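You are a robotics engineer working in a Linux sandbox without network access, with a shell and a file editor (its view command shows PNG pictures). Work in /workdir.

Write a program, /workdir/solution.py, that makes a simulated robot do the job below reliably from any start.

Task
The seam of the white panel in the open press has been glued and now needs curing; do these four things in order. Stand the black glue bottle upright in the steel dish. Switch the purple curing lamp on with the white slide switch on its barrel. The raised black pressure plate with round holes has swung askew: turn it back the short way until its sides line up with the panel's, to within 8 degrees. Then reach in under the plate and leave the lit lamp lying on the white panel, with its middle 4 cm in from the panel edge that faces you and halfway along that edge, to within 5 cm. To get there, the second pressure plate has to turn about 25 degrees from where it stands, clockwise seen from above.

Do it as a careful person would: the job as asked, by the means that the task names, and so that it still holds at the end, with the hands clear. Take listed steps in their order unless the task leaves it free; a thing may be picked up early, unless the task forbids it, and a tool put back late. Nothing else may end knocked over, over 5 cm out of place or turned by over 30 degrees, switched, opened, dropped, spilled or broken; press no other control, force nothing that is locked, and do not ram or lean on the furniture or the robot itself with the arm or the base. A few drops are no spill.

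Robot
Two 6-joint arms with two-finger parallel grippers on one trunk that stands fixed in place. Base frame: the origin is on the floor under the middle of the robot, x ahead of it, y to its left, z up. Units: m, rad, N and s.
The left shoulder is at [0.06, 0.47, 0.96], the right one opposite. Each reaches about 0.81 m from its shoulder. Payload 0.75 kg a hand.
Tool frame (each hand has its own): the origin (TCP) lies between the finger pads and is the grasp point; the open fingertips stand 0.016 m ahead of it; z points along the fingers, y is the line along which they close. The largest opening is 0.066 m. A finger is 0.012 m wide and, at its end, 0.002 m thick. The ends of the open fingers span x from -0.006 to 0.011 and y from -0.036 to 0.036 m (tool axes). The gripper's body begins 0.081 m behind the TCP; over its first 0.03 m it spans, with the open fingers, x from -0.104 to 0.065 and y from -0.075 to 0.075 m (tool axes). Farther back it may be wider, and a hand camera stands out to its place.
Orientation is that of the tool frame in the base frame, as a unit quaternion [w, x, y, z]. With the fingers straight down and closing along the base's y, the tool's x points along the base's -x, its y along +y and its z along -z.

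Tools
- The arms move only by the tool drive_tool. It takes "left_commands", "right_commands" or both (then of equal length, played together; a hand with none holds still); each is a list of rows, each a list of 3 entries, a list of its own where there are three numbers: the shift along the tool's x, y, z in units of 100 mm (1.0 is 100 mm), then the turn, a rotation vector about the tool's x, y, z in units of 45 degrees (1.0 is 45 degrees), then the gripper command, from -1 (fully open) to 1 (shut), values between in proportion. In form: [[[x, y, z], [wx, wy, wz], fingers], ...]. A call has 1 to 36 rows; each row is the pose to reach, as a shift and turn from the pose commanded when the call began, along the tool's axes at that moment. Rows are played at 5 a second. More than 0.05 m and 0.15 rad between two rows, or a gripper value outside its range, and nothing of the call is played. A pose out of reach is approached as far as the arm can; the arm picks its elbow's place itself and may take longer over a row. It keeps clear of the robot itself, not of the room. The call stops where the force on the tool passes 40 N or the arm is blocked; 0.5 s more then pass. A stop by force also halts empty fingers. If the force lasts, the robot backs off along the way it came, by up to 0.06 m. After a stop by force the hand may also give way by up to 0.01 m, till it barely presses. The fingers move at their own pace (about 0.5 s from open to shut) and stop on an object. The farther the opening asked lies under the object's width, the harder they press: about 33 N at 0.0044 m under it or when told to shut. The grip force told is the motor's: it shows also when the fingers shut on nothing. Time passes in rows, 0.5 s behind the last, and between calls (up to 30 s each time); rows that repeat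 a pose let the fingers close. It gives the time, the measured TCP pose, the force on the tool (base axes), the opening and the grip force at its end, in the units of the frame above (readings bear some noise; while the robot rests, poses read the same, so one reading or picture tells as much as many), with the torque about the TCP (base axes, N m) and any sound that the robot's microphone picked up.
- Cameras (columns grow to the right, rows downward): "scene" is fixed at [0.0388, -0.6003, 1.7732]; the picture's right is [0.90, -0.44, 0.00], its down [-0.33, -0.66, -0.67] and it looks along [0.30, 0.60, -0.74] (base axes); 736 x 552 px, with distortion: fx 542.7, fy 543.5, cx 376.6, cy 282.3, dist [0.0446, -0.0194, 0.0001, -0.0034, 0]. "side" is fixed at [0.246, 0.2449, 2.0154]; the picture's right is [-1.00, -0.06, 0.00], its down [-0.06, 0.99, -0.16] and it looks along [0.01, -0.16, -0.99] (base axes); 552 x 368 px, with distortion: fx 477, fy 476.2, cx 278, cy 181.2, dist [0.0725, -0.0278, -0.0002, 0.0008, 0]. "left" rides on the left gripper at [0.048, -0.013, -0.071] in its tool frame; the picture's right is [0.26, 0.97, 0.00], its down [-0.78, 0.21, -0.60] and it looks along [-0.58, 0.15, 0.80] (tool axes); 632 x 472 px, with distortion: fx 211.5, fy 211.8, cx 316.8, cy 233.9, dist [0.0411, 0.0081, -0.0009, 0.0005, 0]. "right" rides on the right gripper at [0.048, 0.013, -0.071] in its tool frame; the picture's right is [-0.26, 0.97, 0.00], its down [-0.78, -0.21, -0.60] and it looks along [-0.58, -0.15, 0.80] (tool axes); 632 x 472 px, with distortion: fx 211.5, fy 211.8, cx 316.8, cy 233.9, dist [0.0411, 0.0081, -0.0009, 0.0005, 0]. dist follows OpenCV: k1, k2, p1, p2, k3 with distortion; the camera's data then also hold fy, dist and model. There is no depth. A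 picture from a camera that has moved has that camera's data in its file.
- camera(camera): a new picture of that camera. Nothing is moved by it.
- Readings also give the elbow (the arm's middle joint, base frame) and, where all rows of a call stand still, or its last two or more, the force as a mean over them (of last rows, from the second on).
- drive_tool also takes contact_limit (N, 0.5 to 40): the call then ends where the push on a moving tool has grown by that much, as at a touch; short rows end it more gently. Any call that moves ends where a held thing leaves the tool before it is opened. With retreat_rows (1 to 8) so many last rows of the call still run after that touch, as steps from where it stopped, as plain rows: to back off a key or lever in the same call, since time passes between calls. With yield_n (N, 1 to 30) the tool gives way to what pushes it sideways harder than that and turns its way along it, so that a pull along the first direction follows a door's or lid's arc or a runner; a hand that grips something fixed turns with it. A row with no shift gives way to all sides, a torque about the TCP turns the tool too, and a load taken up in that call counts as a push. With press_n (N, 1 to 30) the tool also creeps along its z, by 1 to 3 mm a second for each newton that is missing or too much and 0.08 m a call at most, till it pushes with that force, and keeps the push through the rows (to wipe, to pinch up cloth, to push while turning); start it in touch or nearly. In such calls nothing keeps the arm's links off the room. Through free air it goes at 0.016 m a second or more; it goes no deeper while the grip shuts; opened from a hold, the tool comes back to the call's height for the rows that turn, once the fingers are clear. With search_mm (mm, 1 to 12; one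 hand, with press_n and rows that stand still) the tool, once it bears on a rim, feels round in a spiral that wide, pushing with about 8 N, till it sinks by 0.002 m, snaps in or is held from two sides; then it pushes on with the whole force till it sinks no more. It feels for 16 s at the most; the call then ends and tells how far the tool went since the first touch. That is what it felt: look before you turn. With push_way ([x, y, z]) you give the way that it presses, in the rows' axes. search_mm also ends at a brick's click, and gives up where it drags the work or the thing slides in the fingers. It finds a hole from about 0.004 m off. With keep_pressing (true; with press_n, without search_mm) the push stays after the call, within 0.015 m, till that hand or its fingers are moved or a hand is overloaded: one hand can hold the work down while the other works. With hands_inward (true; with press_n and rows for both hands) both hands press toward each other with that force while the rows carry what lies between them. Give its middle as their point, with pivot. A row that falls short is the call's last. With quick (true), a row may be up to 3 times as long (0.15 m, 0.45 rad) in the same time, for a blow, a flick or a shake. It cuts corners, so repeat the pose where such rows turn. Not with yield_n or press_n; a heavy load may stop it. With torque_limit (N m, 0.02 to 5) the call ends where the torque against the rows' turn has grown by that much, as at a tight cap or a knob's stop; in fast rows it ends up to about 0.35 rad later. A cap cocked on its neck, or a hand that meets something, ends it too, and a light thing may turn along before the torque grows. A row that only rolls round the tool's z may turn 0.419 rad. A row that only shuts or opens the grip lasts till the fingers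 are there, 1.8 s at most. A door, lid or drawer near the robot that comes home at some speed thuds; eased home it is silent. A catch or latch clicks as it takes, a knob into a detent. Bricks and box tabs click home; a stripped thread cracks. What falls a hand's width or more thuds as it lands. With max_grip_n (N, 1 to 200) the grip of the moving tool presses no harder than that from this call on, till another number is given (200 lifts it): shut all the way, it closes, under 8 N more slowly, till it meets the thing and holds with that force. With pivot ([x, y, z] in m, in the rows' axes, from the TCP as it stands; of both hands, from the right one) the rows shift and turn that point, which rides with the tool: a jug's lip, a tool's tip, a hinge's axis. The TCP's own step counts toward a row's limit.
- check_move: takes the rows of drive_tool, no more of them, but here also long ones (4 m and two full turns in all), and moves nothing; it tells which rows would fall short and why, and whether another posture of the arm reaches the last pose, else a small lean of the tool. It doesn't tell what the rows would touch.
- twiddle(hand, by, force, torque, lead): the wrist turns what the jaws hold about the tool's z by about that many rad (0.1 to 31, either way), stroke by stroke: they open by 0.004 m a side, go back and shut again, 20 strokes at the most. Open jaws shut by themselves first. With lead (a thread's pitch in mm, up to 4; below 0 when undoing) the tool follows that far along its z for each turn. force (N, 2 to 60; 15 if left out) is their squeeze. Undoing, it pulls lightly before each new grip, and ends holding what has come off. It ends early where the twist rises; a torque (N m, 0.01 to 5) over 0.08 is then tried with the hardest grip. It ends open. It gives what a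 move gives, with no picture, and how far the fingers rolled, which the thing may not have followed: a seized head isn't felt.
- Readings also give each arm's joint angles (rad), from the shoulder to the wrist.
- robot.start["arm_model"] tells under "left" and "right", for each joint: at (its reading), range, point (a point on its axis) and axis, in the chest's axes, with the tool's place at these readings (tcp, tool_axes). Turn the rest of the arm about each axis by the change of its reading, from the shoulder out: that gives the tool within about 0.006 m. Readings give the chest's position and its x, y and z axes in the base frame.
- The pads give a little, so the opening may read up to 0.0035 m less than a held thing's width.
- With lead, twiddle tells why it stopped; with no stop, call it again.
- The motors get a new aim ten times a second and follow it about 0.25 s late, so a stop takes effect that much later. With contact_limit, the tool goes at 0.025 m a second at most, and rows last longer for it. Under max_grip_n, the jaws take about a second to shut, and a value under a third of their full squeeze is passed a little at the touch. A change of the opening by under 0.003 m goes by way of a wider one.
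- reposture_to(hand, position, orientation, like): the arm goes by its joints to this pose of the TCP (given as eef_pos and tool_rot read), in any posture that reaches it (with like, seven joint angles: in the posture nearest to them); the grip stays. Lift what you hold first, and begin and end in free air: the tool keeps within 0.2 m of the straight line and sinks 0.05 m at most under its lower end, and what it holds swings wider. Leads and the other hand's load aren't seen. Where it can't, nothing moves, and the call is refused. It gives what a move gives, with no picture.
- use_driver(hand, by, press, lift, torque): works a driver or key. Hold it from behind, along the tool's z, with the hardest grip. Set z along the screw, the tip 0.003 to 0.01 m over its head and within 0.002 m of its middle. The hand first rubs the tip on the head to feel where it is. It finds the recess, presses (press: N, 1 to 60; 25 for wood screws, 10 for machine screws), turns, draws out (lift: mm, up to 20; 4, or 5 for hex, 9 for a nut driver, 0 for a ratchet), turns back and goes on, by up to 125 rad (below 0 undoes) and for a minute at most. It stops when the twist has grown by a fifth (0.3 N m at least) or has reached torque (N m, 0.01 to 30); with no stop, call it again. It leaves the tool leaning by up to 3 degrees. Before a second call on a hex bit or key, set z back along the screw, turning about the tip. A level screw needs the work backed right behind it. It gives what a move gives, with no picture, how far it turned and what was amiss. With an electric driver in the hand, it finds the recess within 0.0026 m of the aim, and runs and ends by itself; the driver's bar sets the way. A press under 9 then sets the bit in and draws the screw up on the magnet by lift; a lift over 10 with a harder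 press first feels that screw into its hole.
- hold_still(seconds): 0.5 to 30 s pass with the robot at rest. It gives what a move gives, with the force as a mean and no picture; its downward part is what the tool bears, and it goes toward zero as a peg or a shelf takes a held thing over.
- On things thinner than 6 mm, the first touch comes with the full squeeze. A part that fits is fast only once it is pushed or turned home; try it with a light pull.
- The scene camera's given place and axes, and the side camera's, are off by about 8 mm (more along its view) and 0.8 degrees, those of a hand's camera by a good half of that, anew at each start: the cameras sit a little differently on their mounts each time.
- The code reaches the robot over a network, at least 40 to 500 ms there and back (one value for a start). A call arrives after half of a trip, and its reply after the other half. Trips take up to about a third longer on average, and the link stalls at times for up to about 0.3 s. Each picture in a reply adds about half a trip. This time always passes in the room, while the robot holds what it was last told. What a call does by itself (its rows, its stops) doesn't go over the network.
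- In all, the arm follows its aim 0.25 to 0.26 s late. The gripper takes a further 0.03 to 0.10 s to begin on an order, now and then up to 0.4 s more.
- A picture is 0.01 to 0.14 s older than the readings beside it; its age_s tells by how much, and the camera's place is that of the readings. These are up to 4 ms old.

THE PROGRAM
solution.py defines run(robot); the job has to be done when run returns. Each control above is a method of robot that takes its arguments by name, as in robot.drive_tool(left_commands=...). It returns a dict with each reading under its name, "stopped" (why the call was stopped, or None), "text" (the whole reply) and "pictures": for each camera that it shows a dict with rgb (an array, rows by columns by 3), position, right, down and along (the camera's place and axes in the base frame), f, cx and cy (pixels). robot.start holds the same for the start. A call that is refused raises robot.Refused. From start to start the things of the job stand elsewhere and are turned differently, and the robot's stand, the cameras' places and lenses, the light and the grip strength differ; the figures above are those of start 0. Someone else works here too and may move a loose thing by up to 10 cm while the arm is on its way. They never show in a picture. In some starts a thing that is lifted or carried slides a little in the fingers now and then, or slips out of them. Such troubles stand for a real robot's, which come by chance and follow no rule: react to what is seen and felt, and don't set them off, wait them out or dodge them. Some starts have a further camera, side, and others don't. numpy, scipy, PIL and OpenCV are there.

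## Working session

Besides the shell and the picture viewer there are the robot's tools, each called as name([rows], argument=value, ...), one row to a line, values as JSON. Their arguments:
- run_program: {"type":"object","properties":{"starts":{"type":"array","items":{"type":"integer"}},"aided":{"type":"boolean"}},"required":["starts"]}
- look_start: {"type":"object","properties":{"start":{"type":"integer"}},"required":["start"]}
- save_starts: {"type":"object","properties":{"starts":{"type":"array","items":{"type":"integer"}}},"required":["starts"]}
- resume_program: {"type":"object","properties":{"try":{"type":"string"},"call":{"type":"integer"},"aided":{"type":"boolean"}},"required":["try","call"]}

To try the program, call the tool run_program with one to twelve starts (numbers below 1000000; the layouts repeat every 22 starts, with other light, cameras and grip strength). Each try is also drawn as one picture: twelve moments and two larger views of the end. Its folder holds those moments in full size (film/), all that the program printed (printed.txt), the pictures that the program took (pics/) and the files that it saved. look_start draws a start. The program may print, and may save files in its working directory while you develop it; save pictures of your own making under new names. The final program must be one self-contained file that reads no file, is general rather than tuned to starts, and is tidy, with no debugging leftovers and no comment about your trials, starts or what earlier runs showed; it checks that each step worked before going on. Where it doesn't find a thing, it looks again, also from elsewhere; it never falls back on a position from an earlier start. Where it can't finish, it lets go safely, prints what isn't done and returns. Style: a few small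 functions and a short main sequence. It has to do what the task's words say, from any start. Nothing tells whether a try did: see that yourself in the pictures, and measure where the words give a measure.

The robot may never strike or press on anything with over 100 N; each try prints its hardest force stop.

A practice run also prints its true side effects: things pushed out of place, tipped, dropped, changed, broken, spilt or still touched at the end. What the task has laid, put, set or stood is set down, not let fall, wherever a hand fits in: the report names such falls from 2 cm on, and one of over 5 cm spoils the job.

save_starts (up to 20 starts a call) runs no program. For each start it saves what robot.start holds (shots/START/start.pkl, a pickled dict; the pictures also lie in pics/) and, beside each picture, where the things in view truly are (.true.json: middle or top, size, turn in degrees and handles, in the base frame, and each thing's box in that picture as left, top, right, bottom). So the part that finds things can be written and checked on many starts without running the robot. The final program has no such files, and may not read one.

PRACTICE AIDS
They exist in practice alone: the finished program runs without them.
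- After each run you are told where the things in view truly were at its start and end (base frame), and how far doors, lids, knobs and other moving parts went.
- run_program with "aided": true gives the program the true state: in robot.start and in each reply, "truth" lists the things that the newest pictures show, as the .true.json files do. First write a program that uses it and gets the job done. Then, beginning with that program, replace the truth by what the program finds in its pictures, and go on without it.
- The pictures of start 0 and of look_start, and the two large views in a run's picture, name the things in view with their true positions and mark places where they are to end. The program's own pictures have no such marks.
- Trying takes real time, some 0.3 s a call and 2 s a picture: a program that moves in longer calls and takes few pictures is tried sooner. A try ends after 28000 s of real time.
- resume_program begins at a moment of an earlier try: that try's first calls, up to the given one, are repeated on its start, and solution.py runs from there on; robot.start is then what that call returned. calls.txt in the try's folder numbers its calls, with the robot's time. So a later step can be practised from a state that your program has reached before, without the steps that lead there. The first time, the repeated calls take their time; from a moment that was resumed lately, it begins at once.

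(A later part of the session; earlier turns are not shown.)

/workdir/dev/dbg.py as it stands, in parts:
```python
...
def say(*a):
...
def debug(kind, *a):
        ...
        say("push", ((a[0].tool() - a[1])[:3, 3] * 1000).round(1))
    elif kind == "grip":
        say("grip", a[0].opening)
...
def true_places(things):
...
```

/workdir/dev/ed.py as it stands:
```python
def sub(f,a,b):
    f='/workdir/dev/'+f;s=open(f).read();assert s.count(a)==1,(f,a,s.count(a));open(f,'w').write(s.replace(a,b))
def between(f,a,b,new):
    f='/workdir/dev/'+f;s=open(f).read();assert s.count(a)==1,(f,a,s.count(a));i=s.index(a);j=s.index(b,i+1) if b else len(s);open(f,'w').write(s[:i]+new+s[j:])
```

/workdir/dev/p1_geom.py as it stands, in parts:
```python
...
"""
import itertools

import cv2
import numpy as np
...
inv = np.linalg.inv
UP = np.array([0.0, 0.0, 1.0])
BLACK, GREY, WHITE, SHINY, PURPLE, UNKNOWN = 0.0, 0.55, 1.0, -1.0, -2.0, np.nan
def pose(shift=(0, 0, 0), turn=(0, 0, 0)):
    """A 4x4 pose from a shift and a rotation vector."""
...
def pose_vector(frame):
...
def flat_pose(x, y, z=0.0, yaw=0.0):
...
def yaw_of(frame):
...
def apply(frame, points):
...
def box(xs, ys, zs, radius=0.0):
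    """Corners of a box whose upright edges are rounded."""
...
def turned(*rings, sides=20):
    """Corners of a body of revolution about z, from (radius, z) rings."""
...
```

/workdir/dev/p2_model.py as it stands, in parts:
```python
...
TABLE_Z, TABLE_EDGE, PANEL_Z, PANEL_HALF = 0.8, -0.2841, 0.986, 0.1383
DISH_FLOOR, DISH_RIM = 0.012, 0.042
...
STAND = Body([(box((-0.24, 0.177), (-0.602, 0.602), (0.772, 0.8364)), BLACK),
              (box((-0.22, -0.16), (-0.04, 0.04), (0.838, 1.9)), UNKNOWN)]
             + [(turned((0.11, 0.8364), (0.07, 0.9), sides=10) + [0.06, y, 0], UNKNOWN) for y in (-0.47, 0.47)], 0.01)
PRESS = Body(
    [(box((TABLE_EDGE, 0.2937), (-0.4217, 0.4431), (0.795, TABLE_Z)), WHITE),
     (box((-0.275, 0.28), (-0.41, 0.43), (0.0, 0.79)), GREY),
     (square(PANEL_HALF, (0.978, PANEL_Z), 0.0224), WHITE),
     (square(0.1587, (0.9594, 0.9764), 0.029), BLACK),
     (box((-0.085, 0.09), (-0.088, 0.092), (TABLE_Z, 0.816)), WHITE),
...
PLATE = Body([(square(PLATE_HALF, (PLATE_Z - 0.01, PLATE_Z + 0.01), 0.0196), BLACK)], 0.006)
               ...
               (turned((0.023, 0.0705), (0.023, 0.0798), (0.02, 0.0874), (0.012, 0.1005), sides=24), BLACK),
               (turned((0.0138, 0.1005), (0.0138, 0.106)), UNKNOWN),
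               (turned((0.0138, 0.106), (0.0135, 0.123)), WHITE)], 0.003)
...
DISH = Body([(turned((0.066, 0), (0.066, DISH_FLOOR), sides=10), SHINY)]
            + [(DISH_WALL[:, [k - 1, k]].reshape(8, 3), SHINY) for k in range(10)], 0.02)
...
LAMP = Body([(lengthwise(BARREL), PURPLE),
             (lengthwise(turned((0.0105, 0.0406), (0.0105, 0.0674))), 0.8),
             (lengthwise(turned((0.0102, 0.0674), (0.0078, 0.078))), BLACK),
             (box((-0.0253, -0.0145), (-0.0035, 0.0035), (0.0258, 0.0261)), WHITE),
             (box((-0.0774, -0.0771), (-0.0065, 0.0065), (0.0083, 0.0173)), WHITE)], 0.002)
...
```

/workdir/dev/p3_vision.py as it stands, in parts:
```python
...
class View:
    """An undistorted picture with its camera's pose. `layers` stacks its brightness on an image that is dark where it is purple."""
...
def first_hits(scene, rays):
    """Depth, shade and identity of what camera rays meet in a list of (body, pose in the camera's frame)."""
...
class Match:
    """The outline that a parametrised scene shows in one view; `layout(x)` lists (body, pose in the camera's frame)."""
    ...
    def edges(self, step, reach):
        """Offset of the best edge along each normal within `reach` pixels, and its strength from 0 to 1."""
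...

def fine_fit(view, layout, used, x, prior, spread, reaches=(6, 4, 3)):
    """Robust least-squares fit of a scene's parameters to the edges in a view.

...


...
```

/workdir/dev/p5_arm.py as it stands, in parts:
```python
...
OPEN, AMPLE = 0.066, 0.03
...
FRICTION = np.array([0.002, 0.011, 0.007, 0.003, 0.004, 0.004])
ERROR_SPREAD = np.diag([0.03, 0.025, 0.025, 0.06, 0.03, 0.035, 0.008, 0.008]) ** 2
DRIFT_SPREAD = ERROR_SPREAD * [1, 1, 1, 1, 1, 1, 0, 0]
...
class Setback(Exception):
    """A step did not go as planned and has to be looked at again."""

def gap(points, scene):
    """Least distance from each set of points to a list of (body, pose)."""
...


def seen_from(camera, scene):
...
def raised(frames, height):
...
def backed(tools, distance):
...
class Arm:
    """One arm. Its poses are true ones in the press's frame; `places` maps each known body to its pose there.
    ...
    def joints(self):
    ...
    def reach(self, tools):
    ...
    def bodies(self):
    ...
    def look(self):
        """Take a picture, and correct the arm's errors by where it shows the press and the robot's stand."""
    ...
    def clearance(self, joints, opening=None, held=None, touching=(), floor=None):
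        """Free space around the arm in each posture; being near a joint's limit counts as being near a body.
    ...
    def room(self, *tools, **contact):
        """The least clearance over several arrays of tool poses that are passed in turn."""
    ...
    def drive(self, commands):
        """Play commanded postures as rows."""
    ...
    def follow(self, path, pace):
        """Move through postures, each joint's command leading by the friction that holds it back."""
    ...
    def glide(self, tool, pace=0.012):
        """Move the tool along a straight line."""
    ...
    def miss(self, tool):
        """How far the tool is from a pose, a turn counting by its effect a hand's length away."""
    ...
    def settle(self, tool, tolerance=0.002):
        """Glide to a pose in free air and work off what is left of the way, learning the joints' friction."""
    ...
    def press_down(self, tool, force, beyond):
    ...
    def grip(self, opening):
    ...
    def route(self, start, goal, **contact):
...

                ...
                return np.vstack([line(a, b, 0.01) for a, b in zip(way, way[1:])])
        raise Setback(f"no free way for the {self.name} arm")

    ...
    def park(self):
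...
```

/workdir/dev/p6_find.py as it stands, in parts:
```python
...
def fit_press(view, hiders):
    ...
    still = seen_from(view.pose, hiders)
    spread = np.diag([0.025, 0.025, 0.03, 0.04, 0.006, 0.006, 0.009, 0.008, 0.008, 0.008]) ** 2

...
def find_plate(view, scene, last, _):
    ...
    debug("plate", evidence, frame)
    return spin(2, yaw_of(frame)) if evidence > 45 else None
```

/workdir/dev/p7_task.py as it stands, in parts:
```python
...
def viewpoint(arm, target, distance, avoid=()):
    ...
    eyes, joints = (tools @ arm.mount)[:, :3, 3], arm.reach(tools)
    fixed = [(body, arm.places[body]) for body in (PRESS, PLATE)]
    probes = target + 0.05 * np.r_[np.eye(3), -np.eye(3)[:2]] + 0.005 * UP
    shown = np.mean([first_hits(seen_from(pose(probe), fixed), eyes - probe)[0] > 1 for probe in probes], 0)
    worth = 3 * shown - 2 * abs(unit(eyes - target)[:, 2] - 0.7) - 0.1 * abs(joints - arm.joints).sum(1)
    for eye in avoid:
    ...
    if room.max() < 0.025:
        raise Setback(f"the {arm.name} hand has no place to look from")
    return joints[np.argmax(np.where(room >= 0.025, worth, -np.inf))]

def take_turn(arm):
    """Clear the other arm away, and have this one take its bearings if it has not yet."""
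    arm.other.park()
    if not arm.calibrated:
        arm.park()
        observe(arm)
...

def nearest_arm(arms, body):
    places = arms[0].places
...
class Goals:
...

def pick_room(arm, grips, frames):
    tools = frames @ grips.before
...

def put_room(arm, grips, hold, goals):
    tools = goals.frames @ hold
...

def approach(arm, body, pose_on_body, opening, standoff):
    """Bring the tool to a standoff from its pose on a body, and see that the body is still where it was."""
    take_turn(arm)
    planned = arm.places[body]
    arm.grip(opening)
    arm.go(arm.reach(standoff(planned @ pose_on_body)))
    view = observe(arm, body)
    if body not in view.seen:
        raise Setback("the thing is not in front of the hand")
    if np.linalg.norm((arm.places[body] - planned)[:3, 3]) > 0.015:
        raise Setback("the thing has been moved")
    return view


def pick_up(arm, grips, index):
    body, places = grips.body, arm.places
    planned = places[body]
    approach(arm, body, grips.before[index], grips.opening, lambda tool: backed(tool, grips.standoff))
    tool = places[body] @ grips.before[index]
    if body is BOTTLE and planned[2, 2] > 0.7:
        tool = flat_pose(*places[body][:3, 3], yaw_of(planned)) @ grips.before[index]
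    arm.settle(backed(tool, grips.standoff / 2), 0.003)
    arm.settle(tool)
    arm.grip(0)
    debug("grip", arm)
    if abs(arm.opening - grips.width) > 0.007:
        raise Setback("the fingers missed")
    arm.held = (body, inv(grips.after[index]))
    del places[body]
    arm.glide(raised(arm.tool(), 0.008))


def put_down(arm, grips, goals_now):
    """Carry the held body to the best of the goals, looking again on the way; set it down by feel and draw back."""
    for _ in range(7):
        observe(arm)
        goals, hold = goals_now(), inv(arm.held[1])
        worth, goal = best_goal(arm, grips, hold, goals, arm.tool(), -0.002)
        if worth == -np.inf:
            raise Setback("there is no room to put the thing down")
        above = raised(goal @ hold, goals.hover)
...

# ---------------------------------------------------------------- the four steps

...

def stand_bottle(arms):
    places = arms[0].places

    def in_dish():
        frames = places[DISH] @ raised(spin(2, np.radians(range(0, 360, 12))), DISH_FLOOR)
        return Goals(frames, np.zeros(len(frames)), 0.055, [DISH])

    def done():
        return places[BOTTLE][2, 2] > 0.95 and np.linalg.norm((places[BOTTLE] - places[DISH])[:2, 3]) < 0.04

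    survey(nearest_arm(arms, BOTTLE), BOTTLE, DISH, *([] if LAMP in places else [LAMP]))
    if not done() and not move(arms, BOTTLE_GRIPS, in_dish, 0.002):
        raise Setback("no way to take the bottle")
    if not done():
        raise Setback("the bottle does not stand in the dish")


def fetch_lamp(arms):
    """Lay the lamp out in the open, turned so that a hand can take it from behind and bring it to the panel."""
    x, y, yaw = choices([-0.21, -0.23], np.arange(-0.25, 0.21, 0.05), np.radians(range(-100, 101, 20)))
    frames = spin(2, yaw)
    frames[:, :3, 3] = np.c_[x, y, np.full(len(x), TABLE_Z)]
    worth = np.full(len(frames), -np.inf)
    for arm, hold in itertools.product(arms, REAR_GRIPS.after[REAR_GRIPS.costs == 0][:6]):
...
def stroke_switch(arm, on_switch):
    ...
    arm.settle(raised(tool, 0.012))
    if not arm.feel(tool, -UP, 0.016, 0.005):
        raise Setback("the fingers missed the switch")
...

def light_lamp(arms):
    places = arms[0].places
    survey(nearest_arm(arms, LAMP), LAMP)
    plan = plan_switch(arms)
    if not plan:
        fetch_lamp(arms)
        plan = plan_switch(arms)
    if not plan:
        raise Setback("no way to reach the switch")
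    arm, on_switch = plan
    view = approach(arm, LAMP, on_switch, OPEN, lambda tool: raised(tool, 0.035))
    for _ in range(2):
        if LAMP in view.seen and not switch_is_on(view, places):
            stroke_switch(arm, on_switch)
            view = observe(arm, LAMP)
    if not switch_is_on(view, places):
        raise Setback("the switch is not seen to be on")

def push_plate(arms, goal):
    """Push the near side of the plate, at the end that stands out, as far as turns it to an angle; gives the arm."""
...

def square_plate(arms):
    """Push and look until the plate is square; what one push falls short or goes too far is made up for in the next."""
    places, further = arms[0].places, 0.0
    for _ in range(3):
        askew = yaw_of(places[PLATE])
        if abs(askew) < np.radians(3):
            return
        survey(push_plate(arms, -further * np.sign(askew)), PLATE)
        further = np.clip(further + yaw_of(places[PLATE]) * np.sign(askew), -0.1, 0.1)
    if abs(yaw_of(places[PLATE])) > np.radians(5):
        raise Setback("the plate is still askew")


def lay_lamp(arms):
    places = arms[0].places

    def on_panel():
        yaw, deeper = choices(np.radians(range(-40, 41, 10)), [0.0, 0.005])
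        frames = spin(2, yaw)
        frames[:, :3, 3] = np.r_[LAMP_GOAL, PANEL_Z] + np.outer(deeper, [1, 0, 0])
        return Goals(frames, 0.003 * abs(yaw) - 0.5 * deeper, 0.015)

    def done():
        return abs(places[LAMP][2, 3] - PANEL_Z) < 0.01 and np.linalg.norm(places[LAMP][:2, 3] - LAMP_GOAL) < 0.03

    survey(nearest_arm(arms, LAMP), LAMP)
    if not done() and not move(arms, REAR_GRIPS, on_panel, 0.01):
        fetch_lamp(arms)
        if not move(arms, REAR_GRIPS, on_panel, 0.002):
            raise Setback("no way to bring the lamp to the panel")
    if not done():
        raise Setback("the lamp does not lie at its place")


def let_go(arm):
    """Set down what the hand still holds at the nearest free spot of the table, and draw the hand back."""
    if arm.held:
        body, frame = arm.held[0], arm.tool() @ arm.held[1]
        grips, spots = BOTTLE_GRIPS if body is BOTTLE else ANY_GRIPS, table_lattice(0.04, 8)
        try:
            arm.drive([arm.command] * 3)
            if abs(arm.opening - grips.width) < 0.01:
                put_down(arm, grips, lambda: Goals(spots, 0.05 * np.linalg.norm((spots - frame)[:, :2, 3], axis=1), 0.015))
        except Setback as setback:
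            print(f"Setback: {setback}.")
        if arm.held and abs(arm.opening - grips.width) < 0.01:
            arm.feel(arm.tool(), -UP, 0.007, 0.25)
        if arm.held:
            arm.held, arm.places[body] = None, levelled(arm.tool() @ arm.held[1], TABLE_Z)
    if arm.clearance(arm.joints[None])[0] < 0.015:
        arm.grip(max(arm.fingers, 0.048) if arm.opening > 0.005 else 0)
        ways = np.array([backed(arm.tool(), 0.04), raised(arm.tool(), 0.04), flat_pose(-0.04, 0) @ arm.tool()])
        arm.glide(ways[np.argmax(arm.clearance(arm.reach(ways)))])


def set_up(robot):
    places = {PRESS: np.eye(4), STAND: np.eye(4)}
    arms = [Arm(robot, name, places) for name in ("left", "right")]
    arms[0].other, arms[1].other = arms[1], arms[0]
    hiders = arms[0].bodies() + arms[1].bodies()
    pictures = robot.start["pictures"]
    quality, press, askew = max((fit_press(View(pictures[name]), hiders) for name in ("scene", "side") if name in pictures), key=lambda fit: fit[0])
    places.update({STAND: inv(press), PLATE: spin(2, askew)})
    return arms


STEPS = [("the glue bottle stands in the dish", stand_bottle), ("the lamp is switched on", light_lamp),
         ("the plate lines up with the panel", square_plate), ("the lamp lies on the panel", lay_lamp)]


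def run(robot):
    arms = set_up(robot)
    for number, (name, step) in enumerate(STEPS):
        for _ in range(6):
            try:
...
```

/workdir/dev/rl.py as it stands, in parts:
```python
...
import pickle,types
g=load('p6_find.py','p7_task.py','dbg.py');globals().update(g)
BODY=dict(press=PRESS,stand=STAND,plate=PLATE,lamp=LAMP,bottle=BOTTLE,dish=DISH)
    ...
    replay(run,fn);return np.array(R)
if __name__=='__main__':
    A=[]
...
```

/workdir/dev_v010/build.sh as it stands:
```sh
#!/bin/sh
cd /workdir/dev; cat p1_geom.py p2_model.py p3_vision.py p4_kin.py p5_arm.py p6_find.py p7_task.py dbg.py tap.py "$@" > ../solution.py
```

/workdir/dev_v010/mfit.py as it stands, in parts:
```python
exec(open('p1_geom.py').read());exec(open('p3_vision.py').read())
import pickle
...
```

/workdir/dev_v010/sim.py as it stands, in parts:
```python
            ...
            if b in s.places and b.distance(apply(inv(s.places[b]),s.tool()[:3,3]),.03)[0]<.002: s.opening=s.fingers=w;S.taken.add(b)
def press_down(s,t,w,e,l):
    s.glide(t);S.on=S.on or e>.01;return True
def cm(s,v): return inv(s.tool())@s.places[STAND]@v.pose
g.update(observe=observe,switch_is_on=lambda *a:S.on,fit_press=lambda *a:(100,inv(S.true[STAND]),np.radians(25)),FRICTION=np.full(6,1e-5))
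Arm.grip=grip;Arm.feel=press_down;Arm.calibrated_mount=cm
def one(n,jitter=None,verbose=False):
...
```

```bash
cd /workdir/dev; export OMP_NUM_THREADS=1 OPENBLAS_NUM_THREADS=1; cat > /tmp/a.py <<'E'
import sys;sys.path.insert(0,'/workdir/dev')
from t9 import *
out=[]
for run,I in (('010_start1',[3,5,6]),('010_start4',[3])):
    V=views(run)
    for i in I:
        v=V[i];f=v.held[1]
        out.append(show(v,BOTTLE,f,(.003,.003,.003,.02,.02,.02),170))
mont(out,'/workdir/m0.png',4,450,1)
E
python3 /tmp/a.py; grep -A12 "^look 2 " ../runs/010_start1/say.txt | grep -v "    "
```

```text
-16 [-0.1401  0.0654  0.7993]
33 [-0.1199  0.286   0.8748]
12 [-0.1147  0.3677  0.8686]
48 [-0.2207  0.1241  0.8114]
look 2 l [-0.202  0.072  0.899] [-24.  30. 177.] d 25.6 4.2 47 0.5
  seen lamp [-0.16  -0.084  0.799] -48.3 1.0
  seen bottle [-0.142  0.066  0.799] -2.3 1.0
settle 1 1.0 [ 2. 11.  8.  3.  4.  4.]
settle 1 1.3 [ 2. 11.  8.  3.  4.  6.]
grip 0.0433
look 3 l [-0.14   0.066  0.86 ] [ -20.   33. -179.] d 0.0 0.0 1 0.05
hand -3.96 [-0.66  0.49  3.1   0.28  3.36  0.12]
```

View /workdir/m0.png

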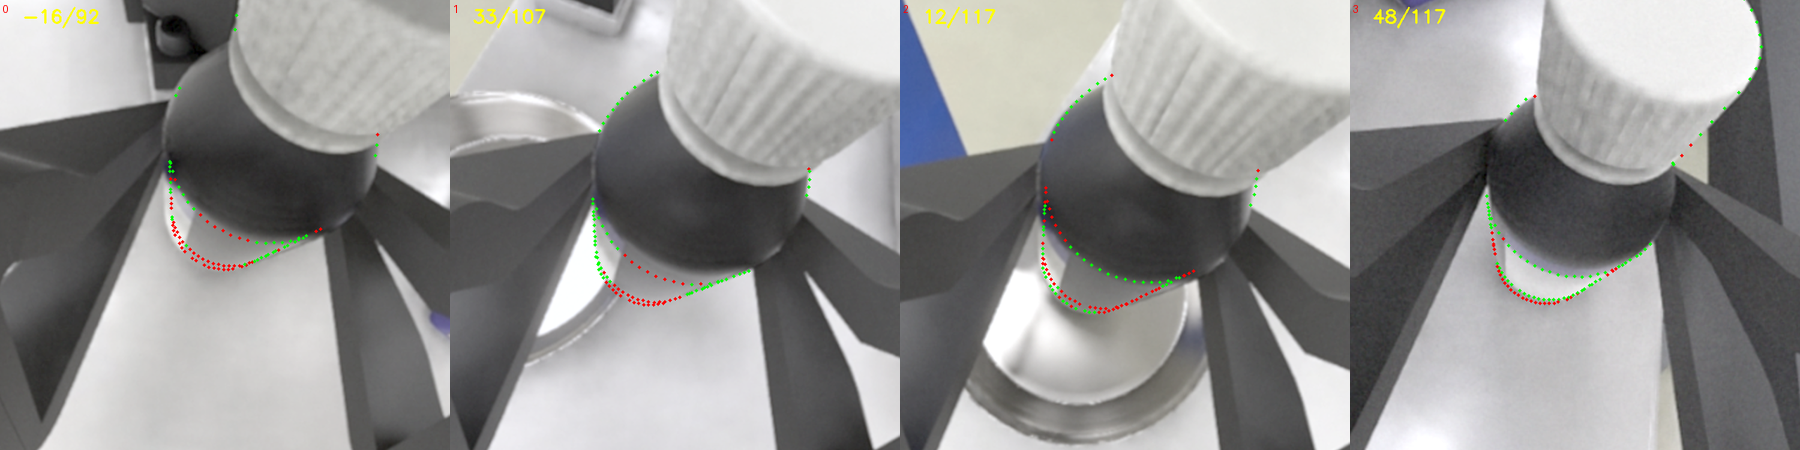

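```bash
cd /workdir/dev; export OMP_NUM_THREADS=1 OPENBLAS_NUM_THREADS=1; python3 - <<'E'
from ed import *
sub('p2_model.py','(turned((0.0138, 0.1005), (0.0138, 0.106)), UNKNOWN)','(turned((0.0138, 0.1005), (0.0138, 0.106)), 0.8)')
sub('p6_find.py','if evidence > 45 else None','if evidence > 40 else None')
sub('p7_task.py','''    fixed = [(body, arm.places[body]) for body in (PRESS, PLATE)]
    probes = target + 0.05 * np.r_[np.eye(3), -np.eye(3)[:2]] + 0.005 * UP
    shown = np.mean([first_hits(seen_from(pose(probe), fixed), eyes - probe)[0] > 1 for probe in probes], 0)
''','''    hiders = [(body, arm.places[body]) for body in (PRESS, PLATE)] + arm.other.bodies()
    probes = target + 0.05 * np.r_[np.eye(3), -np.eye(3)[:2]] + 0.005 * UP
    shown = np.mean([first_hits(seen_from(pose(probe), hiders), eyes - probe)[0] > 1 for probe in probes], 0)
''')
between('p7_task.py','def take_turn','def nearest_arm','''def scan(arm, *wanted):
    """Look with one hand from one place after another until each wanted body has been seen afresh; gives those not seen."""
    missing, eyes = set(wanted), []
    spots = [np.r_[spot, TABLE_Z + 0.03] for spot in TABLE_SPOTS[arm.name]]
    arm.grip(OPEN)
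    for count in range(len(spots) + 2):
        known = [middle(body, arm.places) for body in wanted if body in missing and body in arm.places]
        try:
            arm.go(viewpoint(arm, known[0] if known and count < 2 else spots[count % len(spots)], 0.24, eyes))
        except NoWay:
            continue
        view = observe(arm, *missing)
        eyes.append(view.pose[:3, 3])
        missing -= set(view.seen)
        if not missing:
            break
    return missing


def survey(arm, *wanted):
    """See the wanted bodies afresh, with one hand's camera or else the other's."""
    for hand in (arm, arm.other):
        hand.other.park()
        wanted = scan(hand, *wanted)
        if not wanted:
            return
    raise Setback("a thing is nowhere to be seen")


''')
sub('p7_task.py','raise Setback(f"the {arm.name} hand has no place to look from")','raise NoWay(f"the {arm.name} hand has no place to look from")')
sub('p5_arm.py','raise Setback(f"no free way for the {self.name} arm")','raise NoWay(f"no free way for the {self.name} arm")')
sub('p5_arm.py','''def gap(''','''class NoWay(Setback):
    """No clear move was found; nothing has moved."""


def gap(''')
between('p7_task.py','def pick_room','def put_room','''def pick_room(arm, grips, frame):
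    """The room that each grip leaves on the way in; fingertips close to the support count as little room."""
    tools, floor = frame @ grips.before, apply(frame, grips.body.skin)[:, 2].min()
    contact = dict(opening=grips.opening, touching=[grips.body], floor=floor)
    tips = apply(tools, box((-0.0017, 0.0079), (-grips.opening / 2, grips.opening / 2), [0.016]))[..., 2].min(1)
    return np.min([arm.room(tools, backed(tools, grips.standoff / 2), **contact),
                   arm.room(backed(tools, grips.standoff), **contact) + 0.004, 8 * (tips - floor) + 0.005], 0)


''')
between('p7_task.py','def approach','# ---------------------------------------------------------------- the four','''def approach(arm, body, pose_on_body, opening, standoff):
    """Bring the tool to a standoff from its pose on a body, and see that the body is still where it was."""
    arm.other.park()
    planned = arm.places[body]
    arm.grip(opening)
    arm.go(arm.reach(standoff(planned @ pose_on_body)))
    view = observe(arm, body)
    if body not in view.seen:
        raise Setback("the thing is not in front of the hand")
    if np.linalg.norm(pose_vector(inv(planned) @ arm.places[body]) * [1, 1, 1, 0.08, 0.08, 0.08]) > 0.02:
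        raise Setback("the thing has been moved")
    return view


def pick_up(arm, grips, index):
    body, places = grips.body, arm.places
    approach(arm, body, grips.before[index], grips.opening, lambda tool: backed(tool, grips.standoff))
    tool = places[body] @ grips.before[index]
    arm.settle(backed(tool, grips.standoff / 2), 0.003)
    arm.settle(tool)
    arm.grip(0)
    debug("grip", arm)
    if abs(arm.opening - grips.width) > 0.007:
        raise Setback("the fingers missed")
    arm.held = (body, inv(grips.after[index]))
    del places[body]
    arm.glide(raised(arm.tool(), 0.008))


def still_there(witness, bodies):
    """Whether a free hand's camera finds the bodies where they were."""
    before = dict(witness.places)
    if bodies and scan(witness, *bodies):
        raise Setback("the place to put the thing is not to be seen")
    return all(as_before(witness.places[body], before[body]) for body in bodies)


def touch_down(arm, tool, hover):
    """Lower the held body by feel from above a tool pose; says whether it rests level at about that pose."""
    arm.settle(raised(tool, hover), 0.004)
    eased = arm.press_down(tool, 5, 0.02)
    if eased is not None and arm.tool()[2, 3] < tool[2, 3] + 0.012:
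        arm.drive([eased])
        observe(arm)
        if (arm.tool() @ arm.held[1])[2, 2] > 0.985:
            return True
    arm.glide(raised(tool, hover))
    return False


def put_down(arm, grips, goals_now):
    """Carry the held body to the best of the goals, looking again on the way; set it down and draw back."""
    for _ in range(10):
        observe(arm)
        goals, hold = goals_now(), inv(arm.held[1])
        worth, goal = best_goal(arm, grips, hold, goals, arm.tool(), -0.002)
        if worth == -np.inf:
            raise Setback("there is no room to put the thing down")
        above = raised(goal @ hold, goals.hover)
        if arm.miss(above) > 0.015:
            arm.go(arm.reach(above), 0.6 if arm.miss(above) > 0.16 else 1, floor=TABLE_Z)
        elif still_there(arm.other, goals.touching) and touch_down(arm, goal @ hold, goals.hover):
            arm.held, arm.places[grips.body] = None, unspun(goal) if grips.body is BOTTLE else goal
            arm.grip(grips.opening)
            arm.glide(backed(arm.tool(), grips.standoff))
            return
        else:
            arm.other.park()
    raise Setback("the thing does not get to its place")


def move(arms, grips, goals_now, needed):
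    """Take a body to one of the goals if there is a way with the needed room; says whether there was."""
    plan = plan_move(arms, grips, goals_now(), needed)
    if plan:
        pick_up(plan[0], grips, plan[1])
        put_down(plan[0], grips, goals_now)
    return bool(plan)


''')
between('p7_task.py','def stand_bottle','def fetch_lamp','''def stand_bottle(arms):
    """Each step looks first: it says whether its part of the job is done, and if not, works at it."""
    places = arms[0].places

    def in_dish():
        frames = places[DISH] @ raised(spin(2, headings(30)), DISH_FLOOR)
        return Goals(frames, np.zeros(len(frames)), 0.055, [DISH])

    survey(nearest_arm(arms, BOTTLE), BOTTLE, DISH, *([] if LAMP in places else [LAMP]))
    if places[BOTTLE][2, 2] > 0.97 and np.linalg.norm((places[BOTTLE] - places[DISH])[:2, 3]) < 0.045:
        return True
    if not move(arms, BOTTLE_GRIPS, in_dish, 0.002):
        raise Setback("no way to take the bottle")


''')
sub('p7_task.py','''    x, y, yaw = choices([-0.21, -0.23], np.arange(-0.25, 0.21, 0.05), np.radians(range(-100, 101, 20)))
    frames = spin(2, yaw)
    frames[:, :3, 3] = np.c_[x, y, np.full(len(x), TABLE_Z)]
''','''    frames = flat_poses([-0.21, -0.23], np.arange(-0.25, 0.21, 0.05), TABLE_Z, np.radians(range(-100, 101, 20)))
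''')
sub('p7_task.py','if not arm.feel(tool, -UP, 0.016, 0.005):','if arm.press_down(tool, 13, 0.007) is None:')
between('p7_task.py','def light_lamp','def push_plate','''def light_lamp(arms):
    places = arms[0].places
    survey(nearest_arm(arms, LAMP), LAMP)
    plan = plan_switch(arms)
    if not plan:
        return fetch_lamp(arms)
    arm, on_switch = plan
    view = approach(arm, LAMP, on_switch, OPEN, lambda tool: raised(tool, 0.035))
    for _ in range(2):
        if LAMP in view.seen and not switch_is_on(view, places):
            stroke_switch(arm, on_switch)
            view = observe(arm, LAMP)
    return switch_is_on(view, places)


''')
sub('p7_task.py','''    take_turn(arm)
    arm.grip(0)
    arm.go(arm.reach(before[index]))''','''    arm.other.park()
    arm.grip(0)
    arm.go(arm.reach(before[index]))''')
between('p7_task.py','def square_plate','def let_go','''def square_plate(arms):
    """Push and look until the plate is square; what one push falls short or goes too far is made up for in the next."""
    places, further = arms[0].places, 0.0
    for _ in range(3):
        askew = yaw_of(places[PLATE])
        survey(push_plate(arms, -further * np.sign(askew)) if abs(askew) > np.radians(3) else nearest_arm(arms, LAMP), PLATE)
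        if abs(yaw_of(places[PLATE])) < np.radians(3):
            break
        further = np.clip(further + yaw_of(places[PLATE]) * np.sign(askew), -0.1, 0.1)
    return abs(yaw_of(places[PLATE])) < np.radians(5)


def lay_lamp(arms):
    places = arms[0].places

    def on_panel():
        frames = flat_poses(LAMP_GOAL[0] + np.array([0, 0.005]), LAMP_GOAL[1:], PANEL_Z, np.radians(range(-40, 41, 10)))
        return Goals(frames, 0.003 * abs(frames[:, 1, 0]) - 0.5 * (frames[:, 0, 3] - LAMP_GOAL[0]), 0.015)

    survey(nearest_arm(arms, LAMP), LAMP)
    if abs(places[LAMP][2, 3] - PANEL_Z) < 0.012 and np.linalg.norm(places[LAMP][:2, 3] - LAMP_GOAL) < 0.035:
        return True
    if not move(arms, REAR_GRIPS, on_panel, 0.01):
        fetch_lamp(arms)
        survey(nearest_arm(arms, LAMP), LAMP)
        if not move(arms, REAR_GRIPS, on_panel, 0.002):
            raise Setback("no way to bring the lamp to the panel")


# ---------------------------------------------------------------- setting up, recovering, the main sequence


''')
between('p7_task.py','def let_go',None,'''def let_go(arm):
    """Set down what the hand still holds at the nearest free spot of the table, and draw the hand back."""
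    if arm.held:
        body, frame = arm.held[0], arm.tool() @ arm.held[1]
        grips, spots = BOTTLE_GRIPS if body is BOTTLE else ANY_GRIPS, table_lattice(0.04, 8)
        with suppress(Setback):
            arm.drive([arm.command] * 3)
            put_down(arm, grips, lambda: Goals(spots, 0.05 * np.linalg.norm((spots - frame)[:, :2, 3], axis=1), 0.015))
    if arm.held:
        with suppress(Setback):
            if arm.opening > 0.01:
                arm.press_down(arm.tool(), 5, 0.25)
        body, frame = arm.held[0], arm.tool() @ arm.held[1]
        arm.held, arm.places[body] = None, levelled(frame, TABLE_Z)
        arm.grip(grips.opening)
    if arm.clearance(arm.joints[None])[0] < 0.015:
        arm.grip(max(arm.fingers, 0.048) if arm.opening > 0.005 else 0)
        ways = np.array([backed(arm.tool(), 0.04), raised(arm.tool(), 0.04), flat_pose(-0.04, 0) @ arm.tool()])
        arm.glide(ways[np.argmax(arm.clearance(arm.reach(ways)))])


def find_press(arms):
    """Find the press with the fixed cameras, or else with all cameras after swinging the hands inward."""
    robot, places = arms[0].robot, arms[0].places
    names = [name for name in ("scene", "side") if name in robot.start["pictures"]]
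    for _ in range(3):
        views = [View(robot.camera(camera=name)["pictures"][name]) for name in names]
        quality, press, askew = max((fit_press(view, arms[0].bodies() + arms[1].bodies()) for view in views), key=lambda fit: fit[0])
        debug("press", quality, press[:2, 3], np.degrees(askew))
        if quality > 35:
            places.update({STAND: inv(press), PLATE: spin(2, askew)})
            return True
        names = list(robot.start["pictures"])
        for arm in arms:
            arm.follow([arm.joints - [0.2 * arm.side, 0.05, 0, 0, 0.1, 0]], 0.02)
    return False


def take_bearings(arms):
    """Find the press, and have each hand's camera find out from it where the hand truly is."""
    if PLATE not in arms[0].places and not find_press(arms):
        raise Setback("the press is not to be seen")
    for arm in arms:
        if not arm.calibrated:
            arm.park()
            observe(arm)
        if not arm.calibrated:
            scan(arm, PLATE)
    return all(arm.calibrated for arm in arms)


def carry_out(step, arms):
    """Repeat a step until it finds its part done, getting clear after each setback; says whether it did."""
    for _ in range(10):
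        try:
            if step(arms):
                return True
        except Setback as setback:
            print(f"Setback: {setback}.")
            for arm in arms:
                with suppress(Setback):
                    let_go(arm)
    return False


STEPS = [("finding the press", take_bearings), ("standing the glue bottle in the dish", stand_bottle),
         ("switching the lamp on", light_lamp), ("lining the plate up with the panel", square_plate),
         ("laying the lamp on the panel", lay_lamp)]


def run(robot):
    places = {PRESS: np.eye(4), STAND: np.eye(4)}
    arms = [Arm(robot, name, places) for name in ("left", "right")]
    arms[0].other, arms[1].other = arms[1], arms[0]
    for number, (name, step) in enumerate(STEPS):
        debug("step", name)
        if not carry_out(step, arms):
            print("Not done:", "; ".join(name for name, _ in STEPS[number:]))
            break
    for arm in arms:
        with suppress(Setback):
            if arm.calibrated:
                arm.park()
''')
sub('p1_geom.py','import itertools\n','import itertools\nfrom contextlib import suppress\n')
sub('dbg.py','''    elif kind == "grip":''','''    elif kind == "step":
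        say("PRINT STEP", a[0])
    elif kind == "grip":''')
sub('sim.py','''def press_down(s,t,w,e,l):
    s.glide(t);S.on=S.on or e>.01;return True''','''def press_down(s,t,e,l):
    s.glide(t);S.on=S.on or e>10;return s.command''')
sub('sim.py','Arm.feel=press_down','Arm.press_down=press_down')
E
cat > /tmp/t3b.py <<'E'
import sys;sys.path.insert(0,'/workdir/dev')
from rl import *
R=[]
for n in range(int(sys.argv[1]),40,2):
    st=start(n);rb=types.SimpleNamespace(start=st);places={PRESS:np.eye(4),STAND:np.eye(4)};arms=[Arm(rb,k,places) for k in('left','right')]
    T=true_places(json.load(open(f'/workdir/shots/{n}/pics/000_scene.true.json'))['things'])
    o=[]
    for c in st['pictures']:
        if c in('left','right') and n>9: continue
        q,p,a=fit_press(View(st['pictures'][c]),arms[0].bodies()+arms[1].bodies());o.append(f"{c[:2]} {q:.0f}/{np.linalg.norm((p-inv(T[STAND]))[:2,3])*1e3:.0f}/{np.degrees(a):.0f}")
    print(n,*o,end=' | ')
E
(python3 /tmp/t3b.py 0 > /tmp/o1 & python3 /tmp/t3b.py 1 >/tmp/o2; wait); cat /tmp/o1 /tmp/o2; echo; python3 t15.py 010_start1 | cut -c1-420
```

```text
0 sc 222/1/25 ri -0/327/25 le -0/327/25 si 172/8/25 | 2 sc 132/11/25 ri -0/278/25 le -0/278/25 si 203/1/25 | 4 sc 203/3/25 ri -0/327/25 le -0/327/25 si 193/1/25 | 6 sc 215/2/25 ri -0/229/25 le -0/229/25 si 191/1/25 | 8 sc 196/1/25 ri -0/327/25 le -0/327/25 si 182/1/25 | 10 sc 205/2/25 si 204/7/26 | 12 sc 189/4/25 si 183/1/25 | 14 sc 163/1/25 si 194/1/25 | 16 sc 85/8/25 si 58/11/25 | 18 sc 115/7/26 si 215/1/25 | 20 sc 225/2/25 si 189/1/25 | 22 sc 211/3/25 si 222/1/25 | 24 sc 167/1/25 si 186/1/26 | 26 sc 152/4/25 si 191/1/25 | 28 sc 148/2/25 si 186/1/25 | 30 sc 207/1/25 si 209/1/25 | 32 sc 200/3/25 si 208/1/25 | 34 sc 203/5/25 si 205/0/25 | 36 sc 128/1/25 si 156/1/25 | 38 sc 48/16/24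 si 58/3/25 | 1 sc 185/3/25 ri -0/327/25 le -0/327/25 si 167/1/25 | 3 sc 205/3/25 ri -0/387/25 le -0/387/25 si 193/1/25 | 5 sc 138/1/25 ri -0/377/25 le -0/377/25 si 197/1/25 | 7 sc 207/1/25 ri -0/278/25 le -0/278/25 si 191/1/25 | 9 sc 126/26/25 ri -0/134/25 le -0/134/25 si 195/0/25 | 11 sc 110/2/26 si 205/0/25 | 13 sc 156/1/26 si 228/1/25 | 15 sc 140/29/25 si 178/4/25 | 17 sc 200/2/25 si 157/3/25 | 19 sc 215/1/25 si 213/6/26 | 21 sc 164/3/25 si 191/4/25 | 23 sc 232/8/25 si 211/1/25 | 25 sc 185/1/25 si 195/0/25 | 27 sc 235/3/25 si 216/1/25 | 29 sc 233/2/25 si 192/1/25 | 31 sc 222/1/25 si 210/0/25 | 33 sc 122/0/26 si 185/0/25 | 35 sc 155/2/25 si 192/1/25 | 37 sc 192/1/25 si 158/0/25 | 39 sc 141/0/25 si 198/1/25 | 
010_start1 0l L:new(41, 35,) D:new(1.3) B:new(44,) | 1l L:new(43, 42,) D:new(1.07) B:new(28,) p?(32 23.1) | 2l L:3mm(49, 9) B:7mm(52) | 3l l?([22, 11]) H-7,-5 x3 z0 p1.9 | 4l D:4mm(0.75) H8,13 x2 z0 p1.1 | 5l H26,28 x2 z0 p1.0 | 6l D:2mm(0.74) H53,38 x1 z-1 p-1.0 | 7l D:4mm(0.81) B:6mm(65) | 8l D:4mm(0.92) B:6mm(50) | 9r L:6mm(58, 41) p?(33 24.9) | 10r L:1mm(98, 53) p?(30 24.8) | 11r L:1mm(117, 88) | 12r H104,104 x-1
```

```bash
cd /workdir/dev; export OMP_NUM_THREADS=1 OPENBLAS_NUM_THREADS=1; cat > t16.py <<'E'
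from rl import *
from mont import mont
def one(n,c='scene',draw=False):
    st=start(n);rb=types.SimpleNamespace(start=st);places={PRESS:np.eye(4),STAND:np.eye(4)};arms=[Arm(rb,k,places) for k in('left','right')]
    T=true_places(json.load(open(f'/workdir/shots/{n}/pics/000_scene.true.json'))['things']);got=[]
    ff=fine_fit
    def spy(view,layout,used,*a):
        r=ff(view,layout,used,*a)
        if used==3: got.append((r[2]*(r[3]-.4),layout,r))
        return r
    g['fine_fit']=spy;v=View(st['pictures'][c]);q,p,a=fit_press(v,arms[0].bodies()+arms[1].bodies());g['fine_fit']=ff
    _,lay,r=max(got,key=lambda z:z[0]);e=(p-inv(T[STAND]))[:2,3]*1e3
    if not draw: return q,e,np.degrees(yaw_of(p))
    print(n,round(q),e.round(),np.degrees(yaw_of(p)).round(2),(r[0][4:]*1e3).round(),[round(z[0]) for z in got])
    m=Match(v,lay,3,r[0]);o,s=m.edges(np.zeros(10),3);im=cv2.resize((255*np.clip(v.rgb/1.1,0,1)**.6).astype(np.uint8),None,fx=1.5,fy=1.5)
    for u,a,b,t in zip(m.pixels*1.5,o,s,m.tolerance): cv2.circle(im,(int(u[0]),int(u[1])),1,(0,255,0) if b*(abs(a)<t)>.5 else (255,0,0),-1)
    return im
if __name__=='__main__':
    mont([one(n,draw=True) for n in(9,15,38,2)],'/workdir/m0.png',2,850,1)
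E
python3 t16.py
```

```text
9 126 [-11. -23.] -0.81 [  3. -10.  -3.  23. -19.   2.] [116, 123, 126, 123]
15 140 [-25. -15.] 0.11 [-8. -4. 18. -8. -3.  7.] [139, 140, 136, 140]
38 48 [ 2. 16.] -0.13 [ 0.  4. -4.  7.  0. -3.] [46, 47, 48, 48]
2 132 [ -0. -11.] -0.08 [-4.  6. -2.  9. 19. -4.] [132, 124, 121, 126]
```

View /workdir/m0.png

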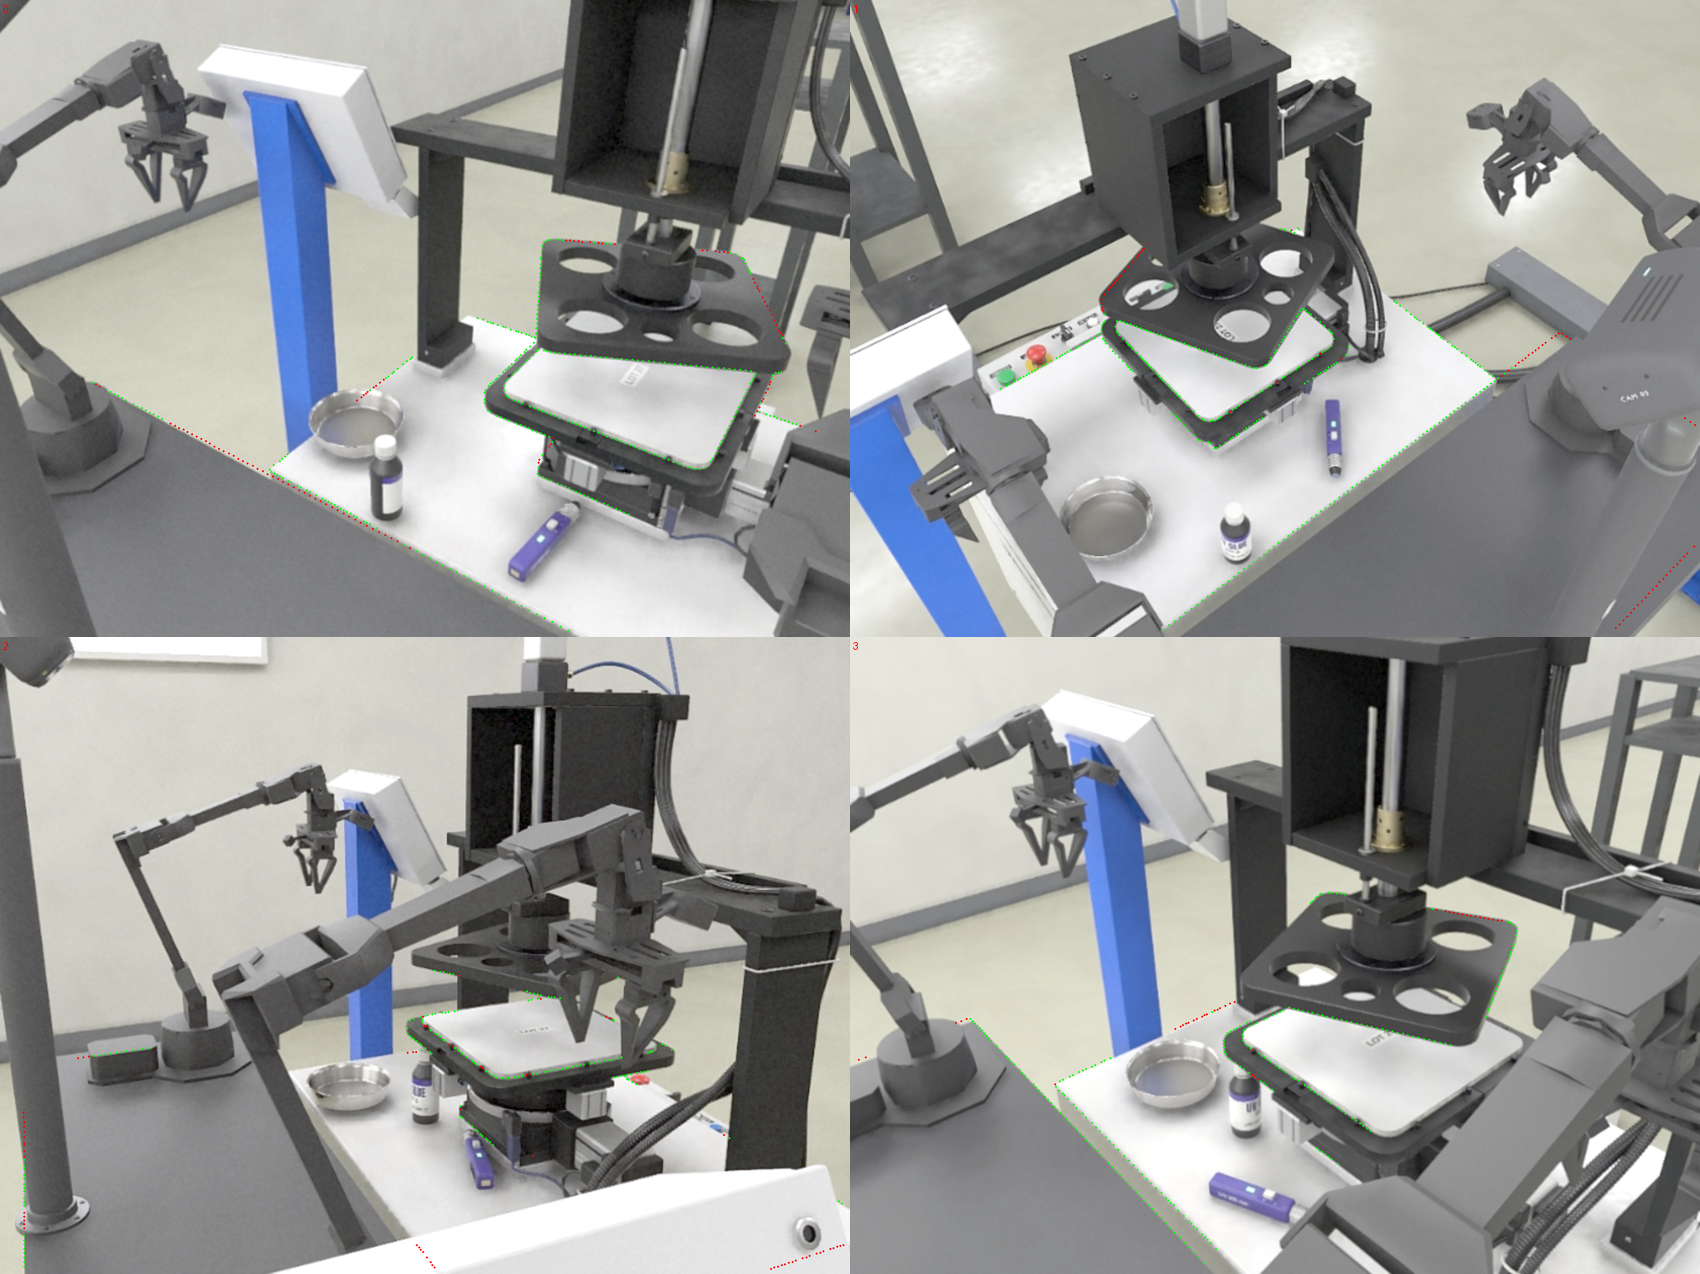

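```bash
cd /workdir/dev; export OMP_NUM_THREADS=1 OPENBLAS_NUM_THREADS=1; python3 - <<'E'
from ed import *
sub('p5_arm.py','0.03, 0.035, 0.008, 0.008]) ** 2','0.03, 0.035, 0.014, 0.014]) ** 2')
sub('p6_find.py','np.diag([0.025, 0.025, 0.03, 0.04, 0.006','np.diag([0.025, 0.025, 0.015, 0.04, 0.006')
E
cat > t17.py <<'E'
from rl import *
rng=np.random.default_rng(int(sys.argv[1]))
for run in RUNS[int(sys.argv[1])::2]:
    for rep in range(2):
        a_=rng.uniform(0,6.28);P=flat_pose(.03*np.cos(a_),.03*np.sin(a_),0,.008*rng.normal());R=[]
        def fn(i,a,e):
            a.places[STAND]=P@a.places[STAND];got=[];g['debug']=lambda k,*x:got.append(x) if k=='look' else 0
            cal=a.calibrated;a.look();_,_,before,f,sh=got[-1];R.append((cal,f,sh,np.linalg.norm((a.tool()-e[6])[:3,3])*1e3,np.linalg.norm((a.tool()-before)[:3,3])*1e3))
        replay(run,fn);R=np.array(R);c=R[:,0]>0
        print(run,'first',[f'{r[1]:.0f}/{r[2]:.2f}/{r[3]:.0f}' for r in R[~c]],'later err',np.percentile(R[c,3],[50,90,100]).round(),'innov',np.percentile(R[c,4],[50,90,100]).round(),flush=True)
E
(python3 t17.py 0 > /tmp/o1 & python3 t17.py 1 >/tmp/o2; wait); cat /tmp/o1 /tmp/o2
```

```text
009_start0 first ['255/0.70/0', '133/0.49/33', '184/0.84/14'] later err [ 4.  8. 14.] innov [2. 6. 8.]
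009_start0 first ['248/0.70/6', '178/0.83/5'] later err [1. 5. 7.] innov [ 2.  7. 14.]
010_start1 first ['178/0.72/1', '185/0.65/6'] later err [2. 5. 5.] innov [1. 4. 7.]
010_start1 first ['187/0.76/2', '190/0.68/7'] later err [2. 4. 5.] innov [ 1.  3. 11.]
010_start3 first ['262/0.72/1', '216/0.76/2'] later err [2. 3. 5.] innov [2. 5. 9.]
010_start3 first ['278/0.76/1', '223/0.79/4'] later err [1. 2. 4.] innov [ 2.  4. 17.]
010_start5 first ['269/0.75/0', '250/0.90/1'] later err [0. 2. 4.] innov [1. 3. 6.]
010_start5 first ['268/0.75/0', '255/0.89/2'] later err [1. 4. 4.] innov [2. 3. 6.]
009_start19 first ['217/0.65/1', '307/0.83/1'] later err [1. 2. 3.] innov [1. 4. 6.]
009_start19 first ['211/0.65/8', '300/0.81/1'] later err [3. 6. 6.] innov [1. 3. 6.]
010_start2 first ['239/0.83/1', '249/0.84/1'] later err [1. 1. 4.] innov [2. 4. 7.]
010_start2 first ['237/0.83/1', '248/0.84/1'] later err [1. 1. 4.] innov [2. 5. 8.]
010_start4 first ['242/0.71/0', '184/0.76/2'] later err [2. 5. 5.] innov [1. 3. 7.]
010_start4 first ['234/0.69/2', '186/0.76/3'] later err [3. 6. 6.] innov [1. 3. 5.]
010_start6 first ['138/0.48/36', '157/0.63/6', '196/0.71/2'] later err [1. 7. 8.] innov [1. 4. 6.]
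010_start6 first ['175/0.61/7', '213/0.75/0'] later err [2. 8. 8.] innov [2. 4. 8.]
```

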